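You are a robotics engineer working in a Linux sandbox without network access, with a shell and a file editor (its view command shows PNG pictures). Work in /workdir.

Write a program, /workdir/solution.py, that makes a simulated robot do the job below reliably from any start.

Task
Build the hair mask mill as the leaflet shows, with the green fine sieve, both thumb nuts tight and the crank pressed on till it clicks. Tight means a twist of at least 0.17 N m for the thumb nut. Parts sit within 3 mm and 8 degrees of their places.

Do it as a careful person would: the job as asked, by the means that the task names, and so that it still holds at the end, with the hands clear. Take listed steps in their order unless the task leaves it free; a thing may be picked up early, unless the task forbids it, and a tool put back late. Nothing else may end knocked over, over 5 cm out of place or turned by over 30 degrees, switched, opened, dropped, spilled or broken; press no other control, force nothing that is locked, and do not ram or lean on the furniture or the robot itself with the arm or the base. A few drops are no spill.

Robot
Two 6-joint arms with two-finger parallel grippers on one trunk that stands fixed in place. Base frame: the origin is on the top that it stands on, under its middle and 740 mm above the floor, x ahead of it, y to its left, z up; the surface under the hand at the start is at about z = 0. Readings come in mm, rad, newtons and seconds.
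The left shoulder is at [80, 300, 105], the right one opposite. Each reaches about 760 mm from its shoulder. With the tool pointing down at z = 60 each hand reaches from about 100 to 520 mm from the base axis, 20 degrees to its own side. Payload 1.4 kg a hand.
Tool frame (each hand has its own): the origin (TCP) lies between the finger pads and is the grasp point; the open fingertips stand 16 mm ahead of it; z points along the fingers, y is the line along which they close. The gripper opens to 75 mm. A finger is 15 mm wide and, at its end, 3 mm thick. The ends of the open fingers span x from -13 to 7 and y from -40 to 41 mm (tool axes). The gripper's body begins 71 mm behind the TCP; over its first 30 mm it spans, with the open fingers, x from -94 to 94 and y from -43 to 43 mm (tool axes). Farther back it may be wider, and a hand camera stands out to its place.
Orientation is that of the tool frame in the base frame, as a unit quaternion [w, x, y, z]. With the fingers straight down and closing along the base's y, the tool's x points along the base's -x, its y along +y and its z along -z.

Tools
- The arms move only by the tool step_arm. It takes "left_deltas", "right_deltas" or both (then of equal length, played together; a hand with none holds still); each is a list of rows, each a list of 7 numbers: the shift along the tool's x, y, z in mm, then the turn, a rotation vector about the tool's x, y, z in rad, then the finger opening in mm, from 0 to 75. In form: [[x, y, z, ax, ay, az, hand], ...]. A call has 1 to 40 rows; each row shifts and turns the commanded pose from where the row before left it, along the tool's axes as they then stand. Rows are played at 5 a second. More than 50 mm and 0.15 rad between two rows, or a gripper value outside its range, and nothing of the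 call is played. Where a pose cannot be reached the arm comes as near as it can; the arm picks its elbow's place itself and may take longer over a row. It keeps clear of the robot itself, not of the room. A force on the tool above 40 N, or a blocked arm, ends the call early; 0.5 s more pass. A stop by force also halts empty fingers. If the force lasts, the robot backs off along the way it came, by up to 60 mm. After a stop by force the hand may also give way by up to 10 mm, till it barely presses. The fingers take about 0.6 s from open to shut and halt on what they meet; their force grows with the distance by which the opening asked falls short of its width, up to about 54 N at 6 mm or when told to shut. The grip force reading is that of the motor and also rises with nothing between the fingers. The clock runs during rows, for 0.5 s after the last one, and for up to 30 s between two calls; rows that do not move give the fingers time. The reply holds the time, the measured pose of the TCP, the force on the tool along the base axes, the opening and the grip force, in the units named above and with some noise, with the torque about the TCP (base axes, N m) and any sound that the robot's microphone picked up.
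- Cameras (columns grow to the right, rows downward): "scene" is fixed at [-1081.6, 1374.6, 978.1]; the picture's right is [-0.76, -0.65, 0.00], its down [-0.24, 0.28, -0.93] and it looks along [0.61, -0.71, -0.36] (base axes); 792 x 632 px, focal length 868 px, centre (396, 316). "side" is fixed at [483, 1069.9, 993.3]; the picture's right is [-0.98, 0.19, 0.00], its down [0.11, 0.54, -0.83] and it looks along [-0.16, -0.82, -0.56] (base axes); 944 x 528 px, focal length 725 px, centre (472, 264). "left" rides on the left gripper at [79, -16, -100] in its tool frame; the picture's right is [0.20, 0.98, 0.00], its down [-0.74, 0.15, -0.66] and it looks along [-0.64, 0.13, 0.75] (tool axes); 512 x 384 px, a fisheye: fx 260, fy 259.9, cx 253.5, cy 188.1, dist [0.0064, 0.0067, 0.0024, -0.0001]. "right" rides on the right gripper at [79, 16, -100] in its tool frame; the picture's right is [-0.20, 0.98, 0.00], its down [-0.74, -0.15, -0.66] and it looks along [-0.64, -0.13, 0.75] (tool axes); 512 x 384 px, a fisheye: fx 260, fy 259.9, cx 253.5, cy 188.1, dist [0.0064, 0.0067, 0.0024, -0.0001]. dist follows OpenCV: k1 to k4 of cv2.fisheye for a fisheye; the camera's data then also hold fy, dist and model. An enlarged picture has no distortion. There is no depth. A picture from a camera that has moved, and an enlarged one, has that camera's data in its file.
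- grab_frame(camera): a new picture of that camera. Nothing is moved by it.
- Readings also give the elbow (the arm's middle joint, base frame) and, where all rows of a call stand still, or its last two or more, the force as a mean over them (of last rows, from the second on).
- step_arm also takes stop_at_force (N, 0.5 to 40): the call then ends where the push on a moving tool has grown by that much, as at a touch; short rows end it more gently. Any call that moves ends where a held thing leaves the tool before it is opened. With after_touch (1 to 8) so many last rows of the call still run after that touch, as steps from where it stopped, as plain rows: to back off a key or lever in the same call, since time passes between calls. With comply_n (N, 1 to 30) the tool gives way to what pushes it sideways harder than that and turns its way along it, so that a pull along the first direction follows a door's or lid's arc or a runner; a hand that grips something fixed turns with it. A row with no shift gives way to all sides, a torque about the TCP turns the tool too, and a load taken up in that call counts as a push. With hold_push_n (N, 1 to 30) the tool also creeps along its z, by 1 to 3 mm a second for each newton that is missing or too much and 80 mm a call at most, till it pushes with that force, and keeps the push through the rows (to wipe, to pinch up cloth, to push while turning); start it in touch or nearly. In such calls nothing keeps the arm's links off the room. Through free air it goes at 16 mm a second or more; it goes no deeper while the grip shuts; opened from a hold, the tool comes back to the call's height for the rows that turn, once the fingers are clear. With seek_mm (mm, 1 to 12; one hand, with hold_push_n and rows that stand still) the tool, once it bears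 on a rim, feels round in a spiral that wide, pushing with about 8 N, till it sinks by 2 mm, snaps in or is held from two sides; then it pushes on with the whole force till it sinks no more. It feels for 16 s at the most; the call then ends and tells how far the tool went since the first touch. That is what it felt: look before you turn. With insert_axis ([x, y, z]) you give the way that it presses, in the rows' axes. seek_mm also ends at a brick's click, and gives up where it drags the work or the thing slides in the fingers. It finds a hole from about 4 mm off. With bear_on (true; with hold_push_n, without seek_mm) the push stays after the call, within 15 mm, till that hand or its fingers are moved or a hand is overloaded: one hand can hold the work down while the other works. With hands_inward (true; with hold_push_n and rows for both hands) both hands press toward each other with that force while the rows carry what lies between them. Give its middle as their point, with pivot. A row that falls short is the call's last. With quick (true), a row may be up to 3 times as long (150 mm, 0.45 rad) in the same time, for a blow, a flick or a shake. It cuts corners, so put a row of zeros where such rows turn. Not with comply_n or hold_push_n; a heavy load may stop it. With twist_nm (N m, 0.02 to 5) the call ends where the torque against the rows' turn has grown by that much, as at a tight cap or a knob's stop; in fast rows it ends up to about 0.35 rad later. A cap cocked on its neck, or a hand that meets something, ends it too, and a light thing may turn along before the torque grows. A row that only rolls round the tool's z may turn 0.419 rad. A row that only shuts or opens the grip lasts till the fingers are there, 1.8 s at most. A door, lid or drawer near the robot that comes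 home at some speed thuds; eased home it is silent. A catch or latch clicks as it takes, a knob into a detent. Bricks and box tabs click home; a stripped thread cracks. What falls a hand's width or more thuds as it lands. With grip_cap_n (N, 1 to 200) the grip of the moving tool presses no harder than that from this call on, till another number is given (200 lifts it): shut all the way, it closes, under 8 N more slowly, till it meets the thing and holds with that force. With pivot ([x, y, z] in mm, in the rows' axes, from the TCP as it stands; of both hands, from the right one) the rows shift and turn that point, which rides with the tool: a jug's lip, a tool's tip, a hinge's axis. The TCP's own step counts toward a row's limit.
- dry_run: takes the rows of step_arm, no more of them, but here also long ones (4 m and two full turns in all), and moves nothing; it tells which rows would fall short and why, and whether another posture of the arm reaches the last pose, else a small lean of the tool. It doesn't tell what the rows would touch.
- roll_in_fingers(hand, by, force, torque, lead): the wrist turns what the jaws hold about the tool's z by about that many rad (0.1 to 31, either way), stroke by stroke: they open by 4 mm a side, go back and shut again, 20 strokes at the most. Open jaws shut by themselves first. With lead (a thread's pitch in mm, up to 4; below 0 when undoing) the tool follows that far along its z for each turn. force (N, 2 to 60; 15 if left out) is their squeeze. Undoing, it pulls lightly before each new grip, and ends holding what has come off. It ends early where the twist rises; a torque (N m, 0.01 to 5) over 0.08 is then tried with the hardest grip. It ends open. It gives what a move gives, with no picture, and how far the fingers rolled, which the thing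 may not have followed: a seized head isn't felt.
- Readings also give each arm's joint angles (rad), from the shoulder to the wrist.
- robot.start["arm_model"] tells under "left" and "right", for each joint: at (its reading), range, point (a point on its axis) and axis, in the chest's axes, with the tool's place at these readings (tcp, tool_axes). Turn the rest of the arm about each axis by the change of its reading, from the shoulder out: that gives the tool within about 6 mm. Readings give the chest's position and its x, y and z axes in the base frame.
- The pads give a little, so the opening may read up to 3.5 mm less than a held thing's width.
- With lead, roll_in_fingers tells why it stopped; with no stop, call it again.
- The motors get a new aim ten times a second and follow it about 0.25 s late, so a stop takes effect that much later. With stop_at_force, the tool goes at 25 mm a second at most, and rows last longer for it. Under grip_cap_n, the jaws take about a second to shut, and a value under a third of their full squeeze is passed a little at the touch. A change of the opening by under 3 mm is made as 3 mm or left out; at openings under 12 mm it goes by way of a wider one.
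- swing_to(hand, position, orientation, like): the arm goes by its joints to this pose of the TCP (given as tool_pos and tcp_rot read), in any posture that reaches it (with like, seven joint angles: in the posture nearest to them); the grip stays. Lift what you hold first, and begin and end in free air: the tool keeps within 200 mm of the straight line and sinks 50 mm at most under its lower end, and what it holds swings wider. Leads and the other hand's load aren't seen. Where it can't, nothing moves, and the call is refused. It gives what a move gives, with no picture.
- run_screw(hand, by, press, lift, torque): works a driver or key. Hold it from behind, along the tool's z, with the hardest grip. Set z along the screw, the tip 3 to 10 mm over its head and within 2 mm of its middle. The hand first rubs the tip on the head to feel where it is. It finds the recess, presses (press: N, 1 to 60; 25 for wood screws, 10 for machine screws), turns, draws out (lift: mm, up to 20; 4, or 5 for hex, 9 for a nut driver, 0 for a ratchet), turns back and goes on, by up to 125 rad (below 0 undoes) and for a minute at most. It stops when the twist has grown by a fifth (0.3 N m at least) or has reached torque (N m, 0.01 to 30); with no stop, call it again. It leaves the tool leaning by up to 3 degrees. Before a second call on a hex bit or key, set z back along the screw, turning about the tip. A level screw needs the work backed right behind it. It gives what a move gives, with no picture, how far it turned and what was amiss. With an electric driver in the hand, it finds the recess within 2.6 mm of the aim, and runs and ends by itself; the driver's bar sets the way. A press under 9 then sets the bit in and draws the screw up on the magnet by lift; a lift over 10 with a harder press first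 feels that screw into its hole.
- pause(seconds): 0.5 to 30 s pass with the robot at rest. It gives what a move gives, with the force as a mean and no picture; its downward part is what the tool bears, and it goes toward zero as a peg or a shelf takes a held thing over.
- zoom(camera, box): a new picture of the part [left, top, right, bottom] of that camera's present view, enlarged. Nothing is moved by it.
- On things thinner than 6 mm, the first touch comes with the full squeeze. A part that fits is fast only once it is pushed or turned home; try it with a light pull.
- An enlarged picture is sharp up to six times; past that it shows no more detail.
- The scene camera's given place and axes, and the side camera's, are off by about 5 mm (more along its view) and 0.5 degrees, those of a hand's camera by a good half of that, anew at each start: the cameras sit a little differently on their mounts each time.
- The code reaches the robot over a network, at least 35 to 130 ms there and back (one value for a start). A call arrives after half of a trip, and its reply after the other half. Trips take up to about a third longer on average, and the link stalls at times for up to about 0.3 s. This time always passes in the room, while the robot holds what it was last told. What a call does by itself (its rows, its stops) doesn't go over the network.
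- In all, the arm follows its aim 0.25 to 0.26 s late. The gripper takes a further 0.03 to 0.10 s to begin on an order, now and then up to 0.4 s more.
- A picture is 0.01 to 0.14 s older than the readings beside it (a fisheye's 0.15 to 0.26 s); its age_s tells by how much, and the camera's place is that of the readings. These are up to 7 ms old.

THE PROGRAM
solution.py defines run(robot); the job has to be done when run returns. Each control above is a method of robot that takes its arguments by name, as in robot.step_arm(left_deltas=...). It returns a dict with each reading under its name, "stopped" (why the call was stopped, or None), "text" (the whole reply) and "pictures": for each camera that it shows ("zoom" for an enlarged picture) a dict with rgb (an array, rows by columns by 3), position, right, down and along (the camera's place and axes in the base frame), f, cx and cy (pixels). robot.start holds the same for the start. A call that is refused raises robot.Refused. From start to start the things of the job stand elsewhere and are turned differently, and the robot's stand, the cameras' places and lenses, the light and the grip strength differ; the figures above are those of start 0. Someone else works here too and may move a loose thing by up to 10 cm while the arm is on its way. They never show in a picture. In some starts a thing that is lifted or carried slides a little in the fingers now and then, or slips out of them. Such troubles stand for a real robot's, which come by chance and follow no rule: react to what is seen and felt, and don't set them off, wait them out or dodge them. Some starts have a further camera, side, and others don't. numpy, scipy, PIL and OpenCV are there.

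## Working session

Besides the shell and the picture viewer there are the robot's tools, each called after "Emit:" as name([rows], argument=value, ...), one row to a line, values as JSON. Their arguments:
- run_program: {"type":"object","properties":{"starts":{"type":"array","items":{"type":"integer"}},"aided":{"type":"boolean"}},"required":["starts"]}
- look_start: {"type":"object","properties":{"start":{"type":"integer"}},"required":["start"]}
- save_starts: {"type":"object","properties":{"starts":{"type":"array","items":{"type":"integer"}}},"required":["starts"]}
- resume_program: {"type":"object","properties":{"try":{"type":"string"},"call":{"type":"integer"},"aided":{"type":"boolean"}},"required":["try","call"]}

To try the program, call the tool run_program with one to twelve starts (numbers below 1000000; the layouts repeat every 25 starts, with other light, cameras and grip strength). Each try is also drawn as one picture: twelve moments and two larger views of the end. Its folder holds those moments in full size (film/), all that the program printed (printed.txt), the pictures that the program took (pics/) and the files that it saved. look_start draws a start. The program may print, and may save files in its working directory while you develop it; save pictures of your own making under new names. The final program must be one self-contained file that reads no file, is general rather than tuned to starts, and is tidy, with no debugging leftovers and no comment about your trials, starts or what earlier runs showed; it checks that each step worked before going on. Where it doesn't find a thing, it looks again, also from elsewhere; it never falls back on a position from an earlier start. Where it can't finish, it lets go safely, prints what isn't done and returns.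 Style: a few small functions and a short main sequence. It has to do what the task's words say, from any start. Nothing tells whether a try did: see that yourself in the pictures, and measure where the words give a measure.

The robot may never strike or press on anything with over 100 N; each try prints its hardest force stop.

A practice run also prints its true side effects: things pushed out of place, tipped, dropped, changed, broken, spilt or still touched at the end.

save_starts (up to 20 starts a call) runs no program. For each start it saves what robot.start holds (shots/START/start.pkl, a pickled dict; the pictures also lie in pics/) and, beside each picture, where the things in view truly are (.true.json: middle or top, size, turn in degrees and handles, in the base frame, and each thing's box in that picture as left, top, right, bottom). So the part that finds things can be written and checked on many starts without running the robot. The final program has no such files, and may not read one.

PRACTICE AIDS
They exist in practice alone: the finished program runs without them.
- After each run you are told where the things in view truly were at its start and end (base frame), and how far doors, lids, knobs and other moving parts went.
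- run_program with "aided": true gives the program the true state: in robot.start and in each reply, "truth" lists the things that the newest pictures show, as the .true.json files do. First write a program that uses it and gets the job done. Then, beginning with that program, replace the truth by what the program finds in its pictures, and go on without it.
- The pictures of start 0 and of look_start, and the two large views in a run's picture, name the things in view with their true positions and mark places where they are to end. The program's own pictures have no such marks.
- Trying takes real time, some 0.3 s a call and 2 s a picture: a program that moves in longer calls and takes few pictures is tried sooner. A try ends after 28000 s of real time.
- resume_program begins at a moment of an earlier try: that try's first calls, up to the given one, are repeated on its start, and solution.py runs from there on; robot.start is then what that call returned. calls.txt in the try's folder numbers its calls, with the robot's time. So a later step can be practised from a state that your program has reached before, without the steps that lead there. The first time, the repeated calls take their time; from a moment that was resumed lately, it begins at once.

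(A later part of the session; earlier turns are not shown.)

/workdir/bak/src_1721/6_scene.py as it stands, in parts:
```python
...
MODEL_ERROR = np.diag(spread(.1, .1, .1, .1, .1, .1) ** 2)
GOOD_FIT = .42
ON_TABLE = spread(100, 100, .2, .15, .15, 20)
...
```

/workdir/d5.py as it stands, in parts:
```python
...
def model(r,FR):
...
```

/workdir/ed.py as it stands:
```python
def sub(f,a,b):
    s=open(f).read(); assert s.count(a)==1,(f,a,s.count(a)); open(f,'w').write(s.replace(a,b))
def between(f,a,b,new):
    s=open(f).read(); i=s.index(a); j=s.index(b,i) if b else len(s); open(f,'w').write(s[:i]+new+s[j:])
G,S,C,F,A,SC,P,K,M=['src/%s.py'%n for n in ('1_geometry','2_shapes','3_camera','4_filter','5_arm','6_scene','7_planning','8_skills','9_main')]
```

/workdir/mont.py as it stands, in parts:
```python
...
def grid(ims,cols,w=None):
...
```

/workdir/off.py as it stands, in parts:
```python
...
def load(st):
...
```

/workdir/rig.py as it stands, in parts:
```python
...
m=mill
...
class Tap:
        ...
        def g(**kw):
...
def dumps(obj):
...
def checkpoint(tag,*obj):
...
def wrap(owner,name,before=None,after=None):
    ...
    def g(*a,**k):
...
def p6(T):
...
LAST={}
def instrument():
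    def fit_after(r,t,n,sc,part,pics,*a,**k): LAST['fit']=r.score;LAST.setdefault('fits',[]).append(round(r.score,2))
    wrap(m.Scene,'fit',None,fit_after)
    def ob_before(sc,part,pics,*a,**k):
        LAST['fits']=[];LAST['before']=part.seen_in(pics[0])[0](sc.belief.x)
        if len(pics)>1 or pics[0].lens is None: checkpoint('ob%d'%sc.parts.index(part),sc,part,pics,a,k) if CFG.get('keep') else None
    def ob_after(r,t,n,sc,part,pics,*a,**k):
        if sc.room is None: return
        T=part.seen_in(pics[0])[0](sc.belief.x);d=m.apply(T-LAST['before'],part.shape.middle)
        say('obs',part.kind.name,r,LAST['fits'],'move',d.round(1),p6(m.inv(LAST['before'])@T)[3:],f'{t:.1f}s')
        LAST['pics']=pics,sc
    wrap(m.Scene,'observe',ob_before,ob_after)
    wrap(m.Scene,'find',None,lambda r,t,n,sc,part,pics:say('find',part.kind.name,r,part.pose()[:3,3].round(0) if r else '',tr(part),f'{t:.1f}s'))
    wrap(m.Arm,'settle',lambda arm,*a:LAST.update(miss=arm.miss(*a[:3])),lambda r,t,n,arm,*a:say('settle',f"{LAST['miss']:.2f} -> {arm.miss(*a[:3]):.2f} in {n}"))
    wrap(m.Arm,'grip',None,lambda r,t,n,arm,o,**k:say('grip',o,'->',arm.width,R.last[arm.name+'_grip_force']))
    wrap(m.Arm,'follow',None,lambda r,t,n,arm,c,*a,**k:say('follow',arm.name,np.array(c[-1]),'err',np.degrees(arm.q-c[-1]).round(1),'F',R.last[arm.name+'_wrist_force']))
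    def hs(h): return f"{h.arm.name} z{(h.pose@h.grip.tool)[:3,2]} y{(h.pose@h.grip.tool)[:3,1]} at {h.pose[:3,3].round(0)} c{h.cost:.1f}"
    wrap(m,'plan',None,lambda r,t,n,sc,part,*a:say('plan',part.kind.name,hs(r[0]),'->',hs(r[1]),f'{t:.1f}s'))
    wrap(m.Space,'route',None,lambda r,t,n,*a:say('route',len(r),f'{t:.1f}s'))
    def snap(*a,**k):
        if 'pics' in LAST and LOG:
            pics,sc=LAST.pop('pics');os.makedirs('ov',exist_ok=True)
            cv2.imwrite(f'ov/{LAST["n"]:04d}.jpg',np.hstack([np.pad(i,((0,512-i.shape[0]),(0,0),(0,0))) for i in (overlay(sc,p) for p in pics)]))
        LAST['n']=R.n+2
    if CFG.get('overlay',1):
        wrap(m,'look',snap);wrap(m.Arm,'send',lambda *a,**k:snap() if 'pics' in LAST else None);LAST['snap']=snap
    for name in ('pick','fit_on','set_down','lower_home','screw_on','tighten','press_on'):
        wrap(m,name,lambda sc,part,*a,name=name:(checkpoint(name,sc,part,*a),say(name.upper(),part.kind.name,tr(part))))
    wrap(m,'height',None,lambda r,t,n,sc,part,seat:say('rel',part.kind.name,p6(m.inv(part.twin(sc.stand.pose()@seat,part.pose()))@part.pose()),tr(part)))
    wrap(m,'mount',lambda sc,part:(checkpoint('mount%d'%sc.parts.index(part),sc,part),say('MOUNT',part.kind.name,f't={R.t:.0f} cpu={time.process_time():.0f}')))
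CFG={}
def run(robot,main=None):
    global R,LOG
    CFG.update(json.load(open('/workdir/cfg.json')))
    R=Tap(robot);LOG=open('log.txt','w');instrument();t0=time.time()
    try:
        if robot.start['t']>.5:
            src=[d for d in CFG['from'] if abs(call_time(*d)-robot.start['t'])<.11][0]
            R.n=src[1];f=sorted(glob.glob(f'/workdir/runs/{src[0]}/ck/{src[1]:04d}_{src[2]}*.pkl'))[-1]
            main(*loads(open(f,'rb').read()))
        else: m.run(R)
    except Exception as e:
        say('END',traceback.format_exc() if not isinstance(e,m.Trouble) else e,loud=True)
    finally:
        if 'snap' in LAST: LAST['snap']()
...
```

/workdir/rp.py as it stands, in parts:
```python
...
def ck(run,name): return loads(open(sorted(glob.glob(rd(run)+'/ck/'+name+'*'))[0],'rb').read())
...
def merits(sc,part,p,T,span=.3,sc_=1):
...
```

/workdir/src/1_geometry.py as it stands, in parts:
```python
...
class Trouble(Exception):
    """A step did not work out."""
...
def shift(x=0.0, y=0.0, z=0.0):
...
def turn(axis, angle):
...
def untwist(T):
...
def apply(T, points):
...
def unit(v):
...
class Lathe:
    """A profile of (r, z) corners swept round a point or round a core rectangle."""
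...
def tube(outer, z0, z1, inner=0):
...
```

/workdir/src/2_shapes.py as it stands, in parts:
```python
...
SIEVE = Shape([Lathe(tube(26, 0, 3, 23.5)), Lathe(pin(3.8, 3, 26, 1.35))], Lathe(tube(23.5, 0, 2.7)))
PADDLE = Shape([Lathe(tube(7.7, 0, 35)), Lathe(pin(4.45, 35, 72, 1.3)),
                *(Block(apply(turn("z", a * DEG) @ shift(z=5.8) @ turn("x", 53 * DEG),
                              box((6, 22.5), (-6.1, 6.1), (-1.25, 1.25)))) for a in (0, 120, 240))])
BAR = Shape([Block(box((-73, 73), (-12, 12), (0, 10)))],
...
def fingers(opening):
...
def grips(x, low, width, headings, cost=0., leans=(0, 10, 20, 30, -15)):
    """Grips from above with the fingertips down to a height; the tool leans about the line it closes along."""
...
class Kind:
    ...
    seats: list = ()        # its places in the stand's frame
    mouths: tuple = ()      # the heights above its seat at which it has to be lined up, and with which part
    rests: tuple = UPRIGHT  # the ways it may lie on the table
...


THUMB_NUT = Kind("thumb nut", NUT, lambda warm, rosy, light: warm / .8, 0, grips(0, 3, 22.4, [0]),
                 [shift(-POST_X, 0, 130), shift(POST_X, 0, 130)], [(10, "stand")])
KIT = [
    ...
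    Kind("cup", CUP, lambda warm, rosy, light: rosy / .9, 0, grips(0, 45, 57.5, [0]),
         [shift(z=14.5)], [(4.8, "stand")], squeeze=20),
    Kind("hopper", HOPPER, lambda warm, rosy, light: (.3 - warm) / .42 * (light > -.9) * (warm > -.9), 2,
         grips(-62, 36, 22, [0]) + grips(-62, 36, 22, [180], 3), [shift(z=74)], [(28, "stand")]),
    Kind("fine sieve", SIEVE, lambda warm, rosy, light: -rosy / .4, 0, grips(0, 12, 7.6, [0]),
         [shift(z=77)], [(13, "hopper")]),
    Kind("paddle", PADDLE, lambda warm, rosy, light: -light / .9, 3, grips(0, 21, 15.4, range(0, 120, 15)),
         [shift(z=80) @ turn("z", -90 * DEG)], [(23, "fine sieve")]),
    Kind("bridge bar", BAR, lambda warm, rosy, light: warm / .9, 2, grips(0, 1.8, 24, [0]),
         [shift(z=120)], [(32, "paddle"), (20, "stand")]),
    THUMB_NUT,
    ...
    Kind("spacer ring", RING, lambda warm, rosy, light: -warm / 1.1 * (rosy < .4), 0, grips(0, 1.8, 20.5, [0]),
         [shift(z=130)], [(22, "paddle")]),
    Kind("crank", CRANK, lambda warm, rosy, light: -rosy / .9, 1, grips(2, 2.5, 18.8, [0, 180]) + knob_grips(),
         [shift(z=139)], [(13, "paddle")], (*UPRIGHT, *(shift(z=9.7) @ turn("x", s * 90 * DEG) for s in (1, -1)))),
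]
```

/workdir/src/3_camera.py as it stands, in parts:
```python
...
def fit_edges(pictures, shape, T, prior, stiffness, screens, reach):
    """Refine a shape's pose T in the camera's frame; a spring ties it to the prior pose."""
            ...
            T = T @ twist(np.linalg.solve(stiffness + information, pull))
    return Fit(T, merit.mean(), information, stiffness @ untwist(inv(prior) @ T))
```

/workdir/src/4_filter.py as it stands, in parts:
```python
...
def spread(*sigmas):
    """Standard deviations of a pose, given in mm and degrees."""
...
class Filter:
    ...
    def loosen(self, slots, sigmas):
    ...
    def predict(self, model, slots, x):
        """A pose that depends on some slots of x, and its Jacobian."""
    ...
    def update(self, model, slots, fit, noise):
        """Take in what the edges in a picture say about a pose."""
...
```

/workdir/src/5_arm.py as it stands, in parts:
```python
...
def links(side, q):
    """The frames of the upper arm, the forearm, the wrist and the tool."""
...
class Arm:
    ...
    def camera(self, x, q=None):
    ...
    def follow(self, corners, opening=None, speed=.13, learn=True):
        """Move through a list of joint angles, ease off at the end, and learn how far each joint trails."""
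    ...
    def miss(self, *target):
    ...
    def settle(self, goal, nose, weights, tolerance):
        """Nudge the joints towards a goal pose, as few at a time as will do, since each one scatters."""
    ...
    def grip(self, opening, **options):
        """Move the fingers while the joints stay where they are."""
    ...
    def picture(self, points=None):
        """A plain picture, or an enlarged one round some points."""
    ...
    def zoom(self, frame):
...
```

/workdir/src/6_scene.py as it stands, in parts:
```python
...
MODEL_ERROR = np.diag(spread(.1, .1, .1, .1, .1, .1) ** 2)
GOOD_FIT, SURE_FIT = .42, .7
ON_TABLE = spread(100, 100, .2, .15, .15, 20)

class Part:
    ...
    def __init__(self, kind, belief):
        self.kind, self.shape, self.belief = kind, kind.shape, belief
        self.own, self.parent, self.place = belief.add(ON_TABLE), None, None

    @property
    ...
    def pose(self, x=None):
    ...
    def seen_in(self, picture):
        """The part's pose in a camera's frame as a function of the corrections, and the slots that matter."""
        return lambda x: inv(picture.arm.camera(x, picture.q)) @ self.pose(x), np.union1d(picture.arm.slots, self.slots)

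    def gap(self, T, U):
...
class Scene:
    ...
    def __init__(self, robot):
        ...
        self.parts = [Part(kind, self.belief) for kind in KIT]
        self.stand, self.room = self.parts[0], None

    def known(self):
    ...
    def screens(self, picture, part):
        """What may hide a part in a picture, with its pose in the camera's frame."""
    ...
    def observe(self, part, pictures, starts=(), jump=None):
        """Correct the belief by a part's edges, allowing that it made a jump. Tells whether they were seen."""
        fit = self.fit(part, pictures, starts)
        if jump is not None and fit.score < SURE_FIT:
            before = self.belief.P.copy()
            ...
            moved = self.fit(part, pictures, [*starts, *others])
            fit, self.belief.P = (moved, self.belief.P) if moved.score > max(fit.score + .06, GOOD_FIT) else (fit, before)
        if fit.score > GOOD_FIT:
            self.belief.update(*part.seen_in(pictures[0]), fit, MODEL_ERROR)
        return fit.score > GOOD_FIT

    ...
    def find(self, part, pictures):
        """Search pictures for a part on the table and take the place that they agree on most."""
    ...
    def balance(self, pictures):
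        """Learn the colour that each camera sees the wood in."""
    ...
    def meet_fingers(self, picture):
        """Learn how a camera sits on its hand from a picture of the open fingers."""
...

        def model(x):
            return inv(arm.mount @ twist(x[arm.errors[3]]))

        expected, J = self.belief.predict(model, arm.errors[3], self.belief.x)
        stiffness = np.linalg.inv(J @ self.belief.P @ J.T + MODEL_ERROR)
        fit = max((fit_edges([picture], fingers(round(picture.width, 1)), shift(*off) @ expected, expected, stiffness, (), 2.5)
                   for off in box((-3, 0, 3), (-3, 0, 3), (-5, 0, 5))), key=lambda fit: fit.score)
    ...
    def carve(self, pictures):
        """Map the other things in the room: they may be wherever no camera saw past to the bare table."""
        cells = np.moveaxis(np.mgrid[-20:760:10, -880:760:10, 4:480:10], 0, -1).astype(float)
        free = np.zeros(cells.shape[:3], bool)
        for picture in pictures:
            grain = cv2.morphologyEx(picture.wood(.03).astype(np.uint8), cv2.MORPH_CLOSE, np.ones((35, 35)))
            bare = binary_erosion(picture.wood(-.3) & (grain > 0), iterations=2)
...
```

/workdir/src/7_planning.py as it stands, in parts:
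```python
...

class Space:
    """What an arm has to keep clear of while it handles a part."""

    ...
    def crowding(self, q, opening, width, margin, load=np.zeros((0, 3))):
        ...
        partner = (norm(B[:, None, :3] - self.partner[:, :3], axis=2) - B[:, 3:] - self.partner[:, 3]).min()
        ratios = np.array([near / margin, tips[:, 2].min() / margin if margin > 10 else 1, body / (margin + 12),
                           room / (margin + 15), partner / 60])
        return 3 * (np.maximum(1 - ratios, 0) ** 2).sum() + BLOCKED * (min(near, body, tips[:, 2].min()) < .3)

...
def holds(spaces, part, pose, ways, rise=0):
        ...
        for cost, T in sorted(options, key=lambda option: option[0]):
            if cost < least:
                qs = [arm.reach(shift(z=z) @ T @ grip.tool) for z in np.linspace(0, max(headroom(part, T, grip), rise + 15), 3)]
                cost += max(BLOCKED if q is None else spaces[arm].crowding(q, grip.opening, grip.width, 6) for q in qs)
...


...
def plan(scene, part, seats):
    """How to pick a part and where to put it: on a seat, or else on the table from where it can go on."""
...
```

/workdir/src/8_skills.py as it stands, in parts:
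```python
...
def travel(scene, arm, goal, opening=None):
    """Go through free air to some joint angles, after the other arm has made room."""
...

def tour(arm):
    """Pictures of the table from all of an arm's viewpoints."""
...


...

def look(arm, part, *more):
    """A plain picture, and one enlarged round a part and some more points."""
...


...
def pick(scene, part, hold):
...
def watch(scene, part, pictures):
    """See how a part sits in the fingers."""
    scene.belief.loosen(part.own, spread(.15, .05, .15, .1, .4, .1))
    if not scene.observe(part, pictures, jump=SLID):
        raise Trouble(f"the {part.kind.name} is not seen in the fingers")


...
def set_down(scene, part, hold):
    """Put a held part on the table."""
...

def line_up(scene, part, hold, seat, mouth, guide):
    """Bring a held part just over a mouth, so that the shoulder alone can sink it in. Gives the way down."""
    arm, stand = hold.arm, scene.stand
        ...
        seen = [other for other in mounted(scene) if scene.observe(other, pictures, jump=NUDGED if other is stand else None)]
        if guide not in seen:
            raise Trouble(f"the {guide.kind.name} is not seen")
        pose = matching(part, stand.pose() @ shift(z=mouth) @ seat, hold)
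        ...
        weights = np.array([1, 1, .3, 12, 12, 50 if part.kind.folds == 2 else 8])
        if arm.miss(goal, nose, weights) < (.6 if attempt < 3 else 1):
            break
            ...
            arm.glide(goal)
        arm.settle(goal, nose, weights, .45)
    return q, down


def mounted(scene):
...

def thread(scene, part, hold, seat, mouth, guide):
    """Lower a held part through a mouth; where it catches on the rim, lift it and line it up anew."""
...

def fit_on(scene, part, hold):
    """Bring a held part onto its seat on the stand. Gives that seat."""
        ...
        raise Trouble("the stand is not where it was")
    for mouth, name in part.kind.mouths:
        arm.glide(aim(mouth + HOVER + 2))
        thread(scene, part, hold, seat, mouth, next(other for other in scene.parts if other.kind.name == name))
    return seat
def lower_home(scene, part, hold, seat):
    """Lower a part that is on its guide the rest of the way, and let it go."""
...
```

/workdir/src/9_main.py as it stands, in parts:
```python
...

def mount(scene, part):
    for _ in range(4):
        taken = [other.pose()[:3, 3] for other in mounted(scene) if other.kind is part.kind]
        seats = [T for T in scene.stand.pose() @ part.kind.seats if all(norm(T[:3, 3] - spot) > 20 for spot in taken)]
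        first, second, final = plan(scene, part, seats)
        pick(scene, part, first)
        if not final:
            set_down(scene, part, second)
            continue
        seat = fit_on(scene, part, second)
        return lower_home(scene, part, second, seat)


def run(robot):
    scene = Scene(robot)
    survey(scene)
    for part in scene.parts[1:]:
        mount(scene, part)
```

```bash
cd /workdir && python3 - <<'EOF'
from ed import *
sub(S,'Lathe(tube(7.7, 0, 35)), Lathe(pin(4.45, 35, 72, 1.3))','Lathe(tube(8, 0, 35)), Lathe(pin(4.6, 35, 72, 1.3))')
sub(S,'box((6, 22.5), (-6.1, 6.1), (-1.25, 1.25))','box((6, 23.4), (-6.2, 6.2), (-1.3, 1.3))')
sub(S,'grips(0, 21, 15.4, range(0, 120, 15))','grips(0, 21, 16, range(0, 120, 15))')
sub(S,'# the heights above its seat at which it has to be lined up, and with which part','# at what heights above its seat it has to be lined up, with which part and how closely')
for a,b in (('[(10, "stand")]','[(10, "stand", .5)]'),('[(4.8, "stand")]','[(4.8, "stand", 1)]'),('[(28, "stand")]','[(28, "stand", .6)]'),('[(13, "hopper")]','[(13, "hopper", 1.2)]'),('[(23, "fine sieve")]','[(23, "fine sieve", .6)]'),('[(32, "paddle"), (20, "stand")]','[(32, "paddle", .8), (20, "stand", .8)]'),('[(22, "paddle")]','[(22, "paddle", .7)]'),('[(13, "paddle")]','[(13, "paddle", .5)]')): sub(S,a,b)
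# size state
sub(SC,'''        self.own, self.parent, self.place = belief.add(ON_TABLE), None, None
''','''        self.own, self.parent, self.place, self.score = belief.add(ON_TABLE), None, None, 1.
        self.size = belief.add(np.array([.15 / min(self.shape.radius, 50)]))
''')
sub(SC,'''        return lambda x: inv(picture.arm.camera(x, picture.q)) @ self.pose(x), np.union1d(picture.arm.slots, self.slots)
''','''        def model(x):
            T = inv(picture.arm.camera(x, picture.q)) @ self.pose(x)
            return shift(*apply(T, self.shape.middle) * -x[self.size]) @ T

        return model, np.union1d(picture.arm.slots, np.r_[self.slots, self.size])
''')
sub(SC,'''        if jump is not None and fit.score < SURE_FIT:''','''        if jump is not None and fit.score < max(part.score - .05, GOOD_FIT + .03):''')
sub(SC,'''            fit, self.belief.P = (moved, self.belief.P) if moved.score > max(fit.score + .06, GOOD_FIT) else (fit, before)
        if fit.score > GOOD_FIT:
''','''            fit, self.belief.P = (moved, self.belief.P) if moved.score > max(fit.score + .06, GOOD_FIT) else (fit, before)
        if fit.score > GOOD_FIT:
            part.score = fit.score
''')
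sub(SC,'GOOD_FIT, SURE_FIT = .42, .7','GOOD_FIT = .42')
sub(SC,'''        self.stand, self.room = self.parts[0], None
''','''        self.stand, self.room, self.free, self.shunned = self.parts[0], None, np.zeros(CELLS.shape[:3], bool), []
''')
sub(SC,'ON_TABLE = ','CELLS = np.moveaxis(np.mgrid[-20:760:10, -880:760:10, 4:480:10], 0, -1).astype(float)\nON_TABLE = ')
between(SC,'        cells = np.moveaxis(np.mgrid[-20','        for picture in pictures:\n            grain','        cells, free = CELLS, self.free\n')
# few visible edges say nothing
sub(C,'''    return Fit(T, merit.mean(), information''','''    return Fit(T, merit.sum() / (len(merit) + 5), information''')
# self collision
sub(P,'''        ratios = np.array([near / margin, tips[:, 2].min() / margin if margin > 10 else 1, body / (margin + 12),
                           room / (margin + 15), partner / 60])
        return 3 * (np.maximum(1 - ratios, 0) ** 2).sum() + BLOCKED * (min(near, body, tips[:, 2].min()) < .3)''','''        fold = folding(self.arm.side, q)
        ratios = np.array([near / margin, tips[:, 2].min() / margin if margin > 10 else 1, body / (margin + 12),
                           room / (margin + 15), partner / 60, fold / 30])
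        return 3 * (np.maximum(1 - ratios, 0) ** 2).sum() + BLOCKED * (min(near, body, tips[:, 2].min(), fold - 6) < .3)''')
sub(P,'''class Space:''','''def folding(side, q):
    """How far the hand is from where the robot no longer lets it come nearer to its own upper arm."""
    upper, _, _, tool = links(side, q)
    X = apply(inv(upper) @ tool, [[65, -20 * side, -156], [-39, 0, -150]])
    return (norm(X - np.clip(X, [12, 0, 70], [12, 0, 264]), axis=1) - [72, 138]).min()


class Space:''')
sub(P,'''            if cost < least:
                qs =''','''            cost += 8 * sum(other is arm and norm(untwist(inv(U) @ T @ grip.tool) / spread(25, 25, 25, 25, 25, 25)) < 1
                            for other, U in spaces[arm].scene.shunned)
            if cost < least:
                qs =''')
sub(K,'def line_up(scene, part, hold, seat, mouth, guide):','def line_up(scene, part, hold, seat, mouth, guide, tolerance):')
sub(K,'''        if arm.miss(goal, nose, weights) < (.6 if attempt < 3 else 1):''','''        if arm.miss(goal, nose, weights) < tolerance * (1.3 + .15 * attempt):''')
sub(K,'arm.settle(goal, nose, weights, .45)','arm.settle(goal, nose, weights, tolerance)')
sub(K,'def thread(scene, part, hold, seat, mouth, guide):','def thread(scene, part, hold, seat, mouth, guide, tolerance):')
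sub(K,'line_up(scene, part, hold, seat, mouth, guide)\n','line_up(scene, part, hold, seat, mouth, guide, tolerance)\n')
sub(K,'for mouth, name in part.kind.mouths:','for mouth, name, tolerance in part.kind.mouths:')
sub(K,'''        thread(scene, part, hold, seat, mouth, next(other for other in scene.parts if other.kind.name == name))''','''        guide = next(other for other in scene.parts if other.kind.name == name)
        (start_nut if part.kind is THUMB_NUT else thread)(scene, part, hold, seat, mouth, guide, tolerance)''')
sub(K,'''def fit_on(''','''def start_nut(scene, part, hold, seat, mouth, guide, tolerance):
    line_up(scene, part, hold, seat, mouth, guide, tolerance)
    raise SystemExit


def fit_on(''')
sub(K,'''    """See how a part sits in the fingers."""
    scene.belief.loosen(part.own, spread(.15, .05, .15, .1, .4, .1))
    if not scene.observe(part, pictures, jump=SLID):
        raise Trouble(f"the {part.kind.name} is not seen in the fingers")''','''    """See how a part sits in the fingers."""
    if part.parent.width < 2.5:
        raise Trouble(f"the {part.kind.name} has slipped out of the fingers")
    scene.belief.loosen(part.own, spread(.15, .05, .15, .1, .4, .1))
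    scene.observe(part, pictures, jump=SLID)''')
sub(K,'''        if guide not in seen:
            raise Trouble(f"the {guide.kind.name} is not seen")''','''        if not seen:
            raise Trouble("the stand is not where it was")''')
between(K,'def tour(','def look(','''def views(scene):
    return [(arm, view * [-arm.side, 1, 1, 1, -arm.side, -arm.side]) for arm in scene.arms for view in VIEWS]


def survey(scene):
    """Find all parts and map the room."""
    pictures = []
    for arm in scene.arms:
        arm.follow([arm.q - .35 * SHOULDER, PARKED])
        scene.meet_fingers(arm.zoom([150, 110, 370, 260]))
    for arm in scene.arms:
        for view in (view for other, view in views(scene) if other is arm):
            arm.follow([view], 0)
            pictures.append(arm.picture())
        arm.follow([PARKED])
    scene.balance(pictures)
    for part in scene.parts:
        scene.find(part, pictures)
    stand = scene.stand
    if stand.place is None:
        raise Trouble("the stand was not found")
    if stand.pose()[1, 0] > 0:
        stand.place = stand.place @ turn("z", np.pi)
    scene.carve(pictures)


def search(scene, part, near):
    """Look for a part from one viewpoint after another, those that show a place best first."""
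    def remoteness(entry):
        X = apply(inv(entry[0].camera(scene.belief.x, entry[1])), near)
        return norm(X) * (1 + 2 * (1 - unit(X)[2])) + 150 * (norm(entry[0].q - PARKED) < .1)

    pictures = []
    for arm, view in sorted(views(scene), key=remoteness):
        travel(scene, arm, view, 0)
        pictures.append(arm.picture())
        if len(pictures) in (2, 4, 8, 14) and scene.find(part, pictures):
            return scene.carve(pictures)
    raise Trouble(f"the {part.kind.name} was not found")


''')
between(M,'def mount(','def run(','''def mount(scene, part):
    near = scene.stand.pose()[:3, 3]
    for _ in range(6):
        try:
            if part.place is None:
                search(scene, part, near)
            near = part.pose()[:3, 3]
            taken = [other.pose()[:3, 3] for other in mounted(scene) if other.kind is part.kind]
            seats = [T for T in scene.stand.pose() @ part.kind.seats if all(norm(T[:3, 3] - spot) > 20 for spot in taken)]
            first, second, final = plan(scene, part, seats)
            pick(scene, part, first)
            if not final:
                set_down(scene, part, second)
                continue
            seat = fit_on(scene, part, second)
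            return lower_home(scene, part, second, seat)
        except Trouble as trouble:
            print(trouble)
            if part.parent is not None:
                raise
            scene.shunned.append((first.arm, first.pose @ first.grip.tool))
            first.arm.follow([first.arm.q - .2 * SHOULDER])
    raise Trouble("too many tries")


''')
sub('rig.py',"LAST.setdefault('fits',[]).append(round(r.score,2))","LAST.setdefault('fits',[]).append(round(float(r.score),2))")
sub('rig.py',"""        if len(pics)>1 or pics[0].lens is None: checkpoint('ob%d'%sc.parts.index(part),sc,part,pics,a,k) if CFG.get('keep') else None
""","""        if CFG.get('keep') and len(pics)>1 and LAST.get('kept') is not pics:
            LAST['kept']=pics;import copy;s2=copy.copy(sc);s2.room=s2.free=None;checkpoint('look',s2,part,pics)
""")
sub('rig.py',"    wrap(m.Arm,'grip'","""    def nudged(r,t,n,arm,step):
        if LOG: open('nudges.txt','a').write(json.dumps([arm.name,*(np.degrees(v).round(3).tolist() for v in (step,arm.q-LAST['q'],LAST['kick'],arm.lag,LAST['aim']-LAST['q']))])+'\\n')
    wrap(m.Arm,'nudge',lambda arm,step:LAST.update(q=arm.q,kick=arm.kick.copy(),aim=arm.aim),nudged)
    wrap(m.Arm,'grip'""")
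sub('rig.py',"'pick','fit_on',","'pick','fit_on','start_nut','thread',")
sub('rig.py',"    except Exception as e:","    except (Exception,SystemExit) as e:")
EOF
echo '{"from":[],"keep":1}' > cfg.json && cat > solution.py <<'EOF'
import sys;sys.path.insert(0,'/workdir')
import rig
def run(robot): rig.run(robot)
EOF
rm sc*.pkl; python3 p2.py 22
```

```text
== 22 [233.52 -97.82   0.09]
cup          r lean10 at [ 221. -436.] c0.1 -> r lean10 at [234. -98.] c0.1 0.5s
hopper       r lean10 at [ 297. -295.] c0.1 -> r lean10 at [234. -98.] c0.8 0.1s
fine sieve   r lean30 at [  60. -480.] c1.1 -> r lean30 at [234. -98.] c0.6 0.5s
paddle       r lean0 at [  82. -175.] c0.6 -> r lean0 at [234. -98.] c1.0 0.8s
bridge bar   l lean20 at [340.  72.] c0.2 -> l lean20 at [234. -98.] c0.4 0.1s
thumb nut    r lean15 at [329. -56.] c0.2 -> r lean15 at [233. -38.] c1.5 1.1s
thumb nut    r lean10 at [218.  46.] c0.1 -> r lean10 at [ 234. -158.] c1.0 0.5s
spacer ring  r lean20 at [ 390. -405.] c0.6 -> r lean20 at [234. -98.] c0.4 0.4s
crank        l lean33 at [91. 25.] c0.4 -> l lean42 at [140. 101.] c0.1 0.3s
crank        r lean20 at [140. 101.] c0.2 -> r lean20 at [234. -98.] c1.3 0.1s
```

Emit:
run_program(starts=[22,14], aided=true)

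```text
start 22: the program ran to its end; ended at 312 s after 193 calls; force stops 0; side effects: mill bridge is still touched; picture: runs/017_start22/film.png
truly, at the start (base frame, mm): catch cup middle [215.0, -436.0, 29.0], turned 176.0 degrees; mill hopper middle [291.0, -298.0, 23.0], turned -15.0 degrees; fine sieve middle [55.0, -477.0, 13.0], turned 107.0 degrees; mill paddle middle [80.0, -174.0, 36.0], turned 162.0 degrees; bridge bar middle [338.0, 66.0, 5.0], turned 147.0 degrees; spacer ring middle [382.0, -408.0, 5.0], turned -160.0 degrees; thumb nut middle [327.0, -61.0, 7.0], turned 177.0 degrees; thumb nut middle [216.0, 41.0, 7.0], turned -21.0 degrees; crank middle [105.0, 43.0, 10.0], turned 103.0 degrees; red comb row middle [311.0, 297.0, 21.0], turned -90.0 degrees; yellow comb row middle [311.0, 261.0, 21.0], turned -90.0 degrees; blue comb row middle [311.0, 333.0, 21.0], turned -90.0 degrees; leaflet middle [533.0, -222.0, 133.0], turned -90.0 degrees; leaflet middle [533.0, 368.0, 133.0], turned -90.0 degrees; green comb row middle [311.0, 369.0, 21.0], turned -90.0 degrees; thumb screw middle [296.0, 198.0, 16.0], turned -90.0 degrees
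truly, at the end (base frame, mm): catch cup middle [231.0, -102.0, 43.0], turned -72.0 degrees; mill hopper middle [230.0, -102.0, 97.0], turned 90.0 degrees; fine sieve middle [230.0, -103.0, 90.0], turned -75.0 degrees; mill paddle middle [232.0, -100.0, 116.0], turned 146.0 degrees; bridge bar middle [234.0, -101.0, 175.0], turned 90.0 degrees; spacer ring middle [382.0, -408.0, 5.0], turned -160.0 degrees; thumb nut middle [327.0, -61.0, 7.0], turned 177.0 degrees; thumb nut middle [216.0, 41.0, 7.0], turned -21.0 degrees; crank middle [105.0, 43.0, 10.0], turned 103.0 degrees; mill stand middle [231.0, -102.0, 70.0], turned -90.0 degrees; coarse sieve middle [166.0, -252.0, 13.0], turned -90.0 degrees; leaflet middle [533.0, -222.0, 133.0], turned -90.0 degrees; thumb screw middle [296.0, 198.0, 16.0], turned -90.0 degrees; yellow comb row middle [311.0, 261.0, 21.0], turned -90.0 degrees; red comb row middle [311.0, 297.0, 21.0], turned -90.0 degrees
the right arm was stopped: out of reach
the stand is not where it was
 193 END the stand is not where it was
 193 calls 193 pics 90 t 312 wall 576 cpu 46

start 14: the program ran to its end; ended at 297 s after 174 calls; force stops 0; side effects: none; picture: runs/017_start14/film.png
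truly, at the start (base frame, mm): catch cup middle [216.0, -153.0, 29.0], turned 93.0 degrees; mill hopper middle [367.0, -453.0, 23.0], turned 11.0 degrees; fine sieve middle [456.0, -284.0, 13.0], turned 86.0 degrees; mill paddle middle [65.0, -418.0, 36.0], turned 119.0 degrees; bridge bar middle [145.0, 9.0, 5.0], turned -23.0 degrees; spacer ring middle [388.0, -551.0, 5.0], turned -28.0 degrees; thumb nut middle [529.0, -5.0, 7.0], turned 134.0 degrees; thumb nut middle [448.0, 30.0, 7.0], turned -102.0 degrees; crank middle [459.0, -69.0, 10.0], turned 109.0 degrees; green comb row middle [411.0, 269.0, 21.0], turned -90.0 degrees; blue comb row middle [411.0, 233.0, 21.0], turned -90.0 degrees; red comb row middle [411.0, 197.0, 21.0], turned -90.0 degrees; mill stand middle [331.0, -202.0, 70.0], turned -90.0 degrees; brush frame middle [423.0, 403.0, 4.0], turned 2.0 degrees; brush back middle [291.0, 212.0, 16.0], turned -90.0 degrees; yellow comb row middle [411.0, 161.0, 21.0], turned -90.0 degrees
truly, at the end (base frame, mm): catch cup middle [330.0, -202.0, 43.0], turned 120.0 degrees; mill hopper middle [332.0, -202.0, 97.0], turned -90.0 degrees; fine sieve middle [332.0, -201.0, 90.0], turned 92.0 degrees; mill paddle middle [65.0, -418.0, 36.0], turned 119.0 degrees; bridge bar middle [145.0, 9.0, 5.0], turned -23.0 degrees; thumb nut middle [529.0, -5.0, 7.0], turned 134.0 degrees; thumb nut middle [448.0, 30.0, 7.0], turned -102.0 degrees; crank middle [459.0, -69.0, 10.0], turned 109.0 degrees; brush back middle [291.0, 212.0, 16.0], turned -90.0 degrees; coarse sieve middle [266.0, -352.0, 13.0], turned -90.0 degrees; brush cushion middle [283.0, 403.0, 6.0], turned -5.0 degrees; green comb row middle [411.0, 269.0, 21.0], turned -90.0 degrees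; blue comb row middle [411.0, 233.0, 21.0], turned -90.0 degrees; red comb row middle [411.0, 197.0, 21.0], turned -90.0 degrees; yellow comb row middle [411.0, 161.0, 21.0], turned -90.0 degrees; brush frame middle [423.0, 403.0, 4.0], turned 2.0 degrees
the right arm was stopped: out of reach
the right arm was stopped: out of reach
the right arm was stopped: out of reach
the right arm was stopped: out of reach
the right arm was stopped: out of reach
the right arm was stopped: out of reach
 174 END too many tries
 174 calls 174 pics 76 t 297 wall 526 cpu 43
```

```bash
cd /workdir; sed -n '/MOUNT paddle/,$p' runs/017_start22/log.txt | grep -v "route" | cut -c1-230; sed -n '/MOUNT paddle/,$p' runs/017_start14/log.txt | grep  "plan\|!!\|follow" | cut -c1-230 | head -24
```

```text
 136 MOUNT paddle t=234 cpu=33
 136  plan paddle right z[-0.  0. -1.] y[-0.72  0.69  0.  ] at [  82. -175.    0.] c0.6 -> right z[ 0.  0. -1.] y[-0.51  0.86  0.  ] at [234. -99.  80.] c1.1 0.9s
 136  PICK paddle true [80.0, -174.0, 36.0] y162.0 t0
 137   follow right [ 1.24 -0.41  2.23  1.34 -0.03  0.45] err [0.2 0.4 0.1 0.2 0.1 0.4] F [0.8, -0.6, 2.3]
 139   obs paddle True [0.43, 0.44] move [-0.7 -1.5 -1.4] [ 0.1  0.3 -0.4] 0.3s
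 140     !! step_arm ["right hand out of reach, approached as far as the arm can: row 6 (row 6: the arm would meet the robot's body; short by 3.0 mm and 0.0 rad)", "right joints allow a turn about the tool's z of: [0.0, -0.349]"]
 141    TROUBLE in send the right arm was stopped: out of reach
 142  follow right [ 1.24 -0.61  2.36  1.22 -0.03  0.46] err [-0.3 -0.   0.1 -0.2  0.4 -0.4] F [2.7, 1.2, -0.6]
 142  plan paddle left z[-0.12 -0.48 -0.87] y[ 0.97 -0.25 -0.  ] at [  81. -175.    0.] c0.9 -> left z[-0.24 -0.43 -0.87] y[ 0.87 -0.49  0.  ] at [234. -98.  80.] c0.9 0.9s
 142  PICK paddle true [80.0, -174.0, 36.0] y162.0 t0
 143   follow right [ 0.   -0.6   1.95  1.3   0.    0.  ] err [-0.3  0.1 -0.8 -0.1  0.1 -0.1] F [-1.4, 0.3, -2.8]
 144   follow left [-1.47  0.46  1.37  0.81 -0.23  0.29] err [-0.6 -0.5  0.1 -0.5  0.1  0.2] F [-1.2, 6.4, -1.7]
 146   obs paddle True [0.47] move [ 0.9  1.5 -1.2] [ 0.1  0.1 -0.1] 0.0s
 147   follow left [-1.47  0.49  1.55  0.6  -0.24  0.29] err [-0.  -0.3 -0.   0.  -0.  -0.1] F [-1.0, -0.3, 4.0]
 149   obs paddle True [0.45] move [ 0.3 -0.8 -0.5] [ 0.  -0.1 -0.1] 0.1s
 150   follow left [-1.47  0.5   1.56  0.58 -0.24  0.3 ] err [-0.1  0.   0.   0.   0.1 -0. ] F [-1.0, 0.7, 2.2]
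 150   settle 0.49 -> 0.49 in 0
 152   grip 0 -> 16.2 31.4
 153   follow left [-1.47  0.48  1.51  0.65 -0.24  0.29] err [ 0.1  0.9  0.1  0.1 -0.1  0.1] F [-0.6, 0.6, -3.8]
 155   obs paddle True [0.44, 0.46] move [-0.1  0.5 -1.3] [-0.3  0.1 -0.5] 0.3s
 155  FIT_ON paddle true [80.0, -172.0, 47.0] y162.0 t1
 156   follow left [-1.04  0.5   0.99  1.37 -0.51  0.96] err [-0.1 -0.6  0.  -0.2  0.2  0.1] F [-4.1, 4.4, -2.7]
 158   obs paddle True [0.53] move [ 0.1 -0.  -0.4] [-0.   0.3 -0.1] 0.1s
 158   obs stand True [0.46, 0.48] move [ 0.3 -1.8 -1.1] [-0.1  0.1 -0. ] 1.1s
 159   follow left [-1.04  0.47  1.17  1.23 -0.51  0.96] err [-0.1  1.   0.2 -0.1  0.1 -0.1] F [4.6, -8.5, 2.9]
 159   THREAD paddle true [232.0, -101.0, 135.0] y147.0 t2
 161    obs paddle True [0.45, 0.51] move [-0.  -0.  -0.2] [ 0.   0.2 -0.1] 0.3s
 161    obs stand True [0.61] move [ 0.2  1.3 -0.5] [ 0.1 -0.3  0.1] 0.1s
 161    obs cup True [0.81] move [ 0. -0. -0.] [-0. -0.  0.] 0.0s
 161    obs hopper True [0.42] move [-0.5  0.2 -0.3] [-0.   0.2 -0. ] 0.1s
 161    obs fine sieve True [0.55] move [-0.9  0.7  0.3] [-0.  -0.2  0.1] 0.1s
 167    settle 2.62 -> 0.22 in 6
 169    obs paddle True [0.48] move [-0.  -0.  -0.1] [ 0.  0. -0.] 0.1s
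 169    obs stand True [0.6] move [-0.  -0.3  0.1] [-0.1  0.  -0. ] 0.1s
 169    obs cup True [0.79] move [ 0.  -0.   0.1] [ 0. -0. -0.] 0.1s
 169    obs hopper True [0.45] move [-0.2  0.2 -0.2] [ 0.   0.1 -0. ] 0.1s
 169    obs fine sieve True [0.6] move [-0.1 -0.   0.2] [-0. -0. -0.] 0.1s
 169    rel paddle [-0.4  0.3 27.6  0.1  0.2 -0.7] true [232.0, -101.0, 144.0] y147.0 t0
 170    follow left [-1.04  0.49  1.17  1.22 -0.51  0.97] err [-0.1 -0.1 -0.   0.   0.1 -0. ] F [-2.0, 2.5, 0.3]
 172    obs paddle True [0.48] move [-0.  -0.  -0.2] [ 0.   0.2 -0. ] 0.1s
 172    obs stand True [0.61] move [-0.  -0.4  0.1] [-0.1  0.1 -0. ] 0.1s
 172    rel paddle [-0.5  0.5 16.7  1.3 -0.5 -0.8] true [233.0, -102.0, 133.0] y147.0 t2
 172  LOWER_HOME paddle true [233.0, -102.0, 133.0] y147.0 t2
 172   rel paddle [-0.5  0.5 16.7  1.3 -0.5 -0.8] true [233.0, -102.0, 133.0] y147.0 t2
 173   follow left [-1.04  0.48  1.26  1.15 -0.51  0.97] err [ 0.  -0.1 -0.4  0.5 -0.  -0. ] F [5.1, -7.7, 5.7]
 175   grip 34 -> 34.0 0.0
 176   follow left [-1.04  0.55  0.89  1.45 -0.51  0.97] err [ 0.   0.2 -0.3  0.4  0.   0.1] F [-6.9, 8.6, -7.0]
 178   obs stand True [0.6] move [-0.6 -0.9 -0.2] [-0.1  0.1 -0.1] 0.2s
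 178   obs paddle True [0.42, 0.44] move [-1.2  0.6 -0.4] [ 0.  -0.  -0.9] 0.4s
 178   rel paddle [-0.4  1.   0.2  0.1 -0.  -0.8] true [232.0, -100.0, 116.0] y146.0 t0
 178 MOUNT bridge bar t=293 cpu=42
 178  plan bridge bar left z[ 0.29 -0.18 -0.94] y[0.54 0.84 0.  ] at [340.  72.   0.] c0.2 -> left z[ 0.   -0.34 -0.94] y[1. 0. 0.] at [235. -98. 120.] c0.4 0.1s
 178  PICK bridge bar true [338.0, 66.0, 5.0] y147.0 t0
 179   follow left [-0.67  0.23  1.91  0.66 -0.03 -0.11] err [ 0.   0.3  0.2 -0.2  0.1 -0.2] F [-1.8, 1.1, 2.4]
 181   obs bridge bar True [0.78, 0.78] move [0.8 0.8 0. ] [ 0.2 -0.1  0.2] 0.3s
 182   follow left [-0.67  0.25  1.95  0.6  -0.03 -0.11] err [ 0.   0.  -0.1  0.1 -0.2  0.2] F [-0.2, -0.6, 2.7]
 184   obs bridge bar True [0.79] move [ 0.3  0.3 -0. ] [ 0.2 -0.  -0. ] 0.0s
 185   follow left [-0.67  0.26  1.96  0.58 -0.03 -0.11] err [-0.1  0.  -0.2  0.1  0.2 -0. ] F [0.6, 0.6, 3.5]
 185   settle 0.63 -> 0.63 in 0
 187   grip 0 -> 23.3 34.0
 188   follow left [-0.67  0.23  1.91  0.66 -0.03 -0.11] err [-0.   0.7  0.1  0.2  0.  -0.1] F [-1.0, -0.1, -5.2]
 190   obs bridge bar True [0.75] move [ 0.1  0.6 -0.8] [ 0.8  0.1 -0. ] 0.1s
 190  FIT_ON bridge bar true [337.0, 69.0, 20.0] y147.0 t1
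 191   follow left [-1.11  0.57  0.82  1.44 -0.23  0.42] err [ 0.1 -0.8  0.4 -0.4 -0.1 -0. ] F [-3.8, 8.0, -5.3]
 193   obs bridge bar True [0.77] move [ 0. -0. -0.] [ 0.3 -0.   0. ] 0.1s
 193   obs stand False [0.42, 0.43] move [0. 0. 0.] [0. 0. 0.] 1.3s
 193  TROUBLE in fit_on the stand is not where it was
 193 END the stand is not where it was
 193 calls 193 pics 90 t 312 wall 576 cpu 46
 136  plan paddle right z[ 0.18  0.19 -0.97] y[ 0.72 -0.69  0.  ] at [  65. -423.   -0.] c0.2 -> right z[ 0.18 -0.18 -0.97] y[-0.71 -0.71  0.  ] at [ 336. -203.   80.] c1.3 0.5s
 138   follow right [-1.87 -0.23  2.19  1.42  0.11  0.47] err [-0.   0.4 -0.   0.2 -0.2  0.2] F [0.3, -0.7, 2.3]
 141     !! step_arm ["right hand out of reach, approached as far as the arm can: row 4 (row 4: the arm would meet the robot's body; short by 7.0 mm and 0.0 rad)", "right joints allow a turn about the tool's z of: [1.396, 0.0]"]
 143  follow right [-1.86 -0.43  2.28  1.32  0.1   0.46] err [ 0.2 -0.9 -0.  -0.3 -0.2  0.2] F [-0.8, -2.1, 0.7]
 143  plan paddle right z[ 0.06  0.25 -0.97] y[ 0.97 -0.23 -0.  ] at [  66. -419.    0.] c1.0 -> right z[-0.07  0.25 -0.97] y[ 0.97  0.26 -0.  ] at [ 336. -203.   80.] c2.9 0.5s
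 144   follow right [-1.64 -0.18  2.15  1.43  0.03  0.17] err [ 0.3  0.3  0.   0.3 -0.1 -0.1] F [-1.2, 5.9, -4.4]
 147     !! step_arm ["right hand out of reach, approached as far as the arm can: row 4 (row 4: the arm would meet the robot's body; short by 5.0 mm and 0.0 rad)", "right joints allow a turn about the tool's z of: [0.0, -2.443]"]
 149  follow right [-1.64 -0.36  2.24  1.32  0.02  0.16] err [ 0.3 -0.5 -0.1 -0.4 -0.2  0.2] F [-0.6, -2.1, 0.4]
 149  plan paddle right z[-0.25  0.06 -0.97] y[0.22 0.98 0.  ] at [  65. -419.    0.] c2.9 -> right z[ 0.18 -0.18 -0.97] y[-0.71 -0.71  0.  ] at [ 336. -203.   80.] c1.3 0.5s
 150   follow right [-0.98 -0.36  2.28  1.42 -0.19 -0.73] err [ 0.1  0.   0.4 -0.3 -0.  -0.3] F [-0.5, -1.3, 2.8]
 153     !! step_arm ["right hand out of reach, approached as far as the arm can: row 4 (row 4: the arm would meet the robot's body; short by 9.0 mm and 0.0 rad)", "right joints allow a turn about the tool's z of: [0.0, -0.698]"]
 155  follow right [-1.   -0.55  2.36  1.32 -0.19 -0.74] err [ 0.3 -0.4 -0.  -0.4 -0.2  0.3] F [2.3, 1.1, -0.2]
 155  plan paddle right z[ 0.25  0.08 -0.97] y[ 0.29 -0.96 -0.  ] at [  63. -420.    0.] c1.8 -> right z[ 0.07 -0.25 -0.97] y[-0.97 -0.26  0.  ] at [ 336. -203.   80.] c3.7 0.5s
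 157   follow right [-2.09 -0.36  2.27  1.42  0.17  0.76] err [-0.1  0.   0.3  0.1  0.5  0.3] F [-1.8, -0.2, 2.9]
 160     !! step_arm ["right hand out of reach, approached as far as the arm can: row 4 (row 4: the arm would meet the robot's body; short by 9.0 mm and 0.0 rad)", "right joints allow a turn about the tool's z of: [0.873, 0.0]"]
 162  follow right [-2.08 -0.55  2.35  1.32  0.17  0.78] err [ 0.2  0.1 -0.1 -0.3 -0.3  0.2] F [1.4, -2.2, -1.8]
 162  plan paddle right z[ 0.18  0.19 -0.97] y[ 0.73 -0.69 -0.  ] at [  65. -421.    0.] c8.3 -> right z[ 0.18 -0.18 -0.97] y[-0.71 -0.71 -0.  ] at [ 336. -203.   80.] c1.3 0.6s
 163   follow right [-1.86 -0.24  2.19  1.42  0.1   0.47] err [ 0.1  0.1  0.   0.1 -0.3 -0.3] F [-0.7, 4.1, -2.6]
 166     !! step_arm ["right hand out of reach, approached as far as the arm can: row 4 (row 4: the arm would meet the robot's body; short by 8.0 mm and 0.0 rad)", "right joints allow a turn about the tool's z of: [1.571, -2.793]"
 168  follow right [-1.87 -0.42  2.27  1.32  0.1   0.46] err [ 0.2 -0.1 -0.  -0.4 -0.3  0.2] F [-0.8, -2.2, -1.3]
 168  plan paddle right z[-0.25  0.06 -0.97] y[0.23 0.97 0.  ] at [  65. -421.    0.] c10.6 -> right z[ 0.18 -0.18 -0.97] y[-0.71 -0.71 -0.  ] at [ 336. -203.   80.] c1.3 0.5s
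 169   follow right [-0.99 -0.35  2.28  1.42 -0.19 -0.73] err [ 0.1  0.1 -0.2 -0.2  0.1  0. ] F [-0.8, -1.5, 2.5]
 172     !! step_arm ["right hand out of reach, approached as far as the arm can: row 4 (row 4: the arm would meet the robot's body; short by 8.0 mm and 0.0 rad)", "right joints allow a turn about the tool's z of: [0.0, -0.698]"]
 174  follow right [-1.   -0.54  2.36  1.32 -0.19 -0.73] err [ 0.3 -0.3  0.  -0.4 -0.2  0.2] F [1.6, 0.1, -1.6]
```

```bash
cd /workdir && cat > e3.py <<'EOF'
from rp import *
run=sys.argv[1];ims=[]
for spec in sys.argv[2:]:
    n,i=spec.split(':');sc,part,P=ck(run,'%04d_look'%int(n));part=sc.parts[int(i)]
    f=sc.fit(part,P);T0,J=sc.belief.predict(*part.seen_in(P[0]),sc.belief.x);print(f.score,'sd',np.sqrt(np.diag(J@sc.belief.P@J.T))*[1,1,1,57,57,57],p6(m.inv(T0)@f.pose),'size',sc.belief.x[part.size])
    W=np.diag(m.spread(5,5,5,3,3,5)**-2.);g=m.fit_edges(P,part.shape,f.pose,f.pose,W,sc.screens(P[0],part),2);print('  free',g.score,p6(m.inv(T0)@g.pose))
    a,b=merits(sc,part,P[0],f.pose,sc_=1.5),merits(sc,part,P[1],f.pose,sc_=576/512);print(a[1],b[1]);ims.append(np.hstack([a[0],b[0]]))
cv2.imwrite('pics/a.png',grid(ims,1))
EOF
python3 e3.py 017_start22 193:0 169:2; python3 - <<'EOF'
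import pickle,collections,re
D=pickle.load(open('/workdir/runs/016_start22/dry.pkl','rb'))+pickle.load(open('/workdir/runs/016_start9/dry.pkl','rb'))
print(collections.Counter((str(len(p)-1) in re.findall(r'\d+',t.split('(')[0]),re.sub(r'[-\d.]+','#',t.split('rad',1)[-1])[:70]) for p,t in D))
EOF
```

```text
0.4184065787414638 sd [2.03 1.82 1.86 0.24 0.34 0.31] [ 0.1 -2.6 -1.  -0.2  0.2 -0.1] size [0.]
  free 0.41229484631287994 [ 0.1 -2.7 -1.6 -0.3  0.5 -0.2]
0.45725850075039015 0.40460046926634724
0.4527991125179475 sd [1.24 1.25 1.58 0.24 0.31 0.23] [ 0.2  0.4 -0.1  0.1  0.1 -0. ] size [-0.]
  free 0.4673631478861465 [-0.2  0.6 -0.3  0.3  0.3  0.1]
0.5029611938758121 0.3977322967748484
Counter({(False, 'every row is in reach'): 275, (True, '; no clear posture reaches the last pose from here)'): 129, (True, '; no clear posture reaches the last pose from here; it does with the t'): 109, (True, '; another posture of the arm reaches the last pose)'): 7})
```

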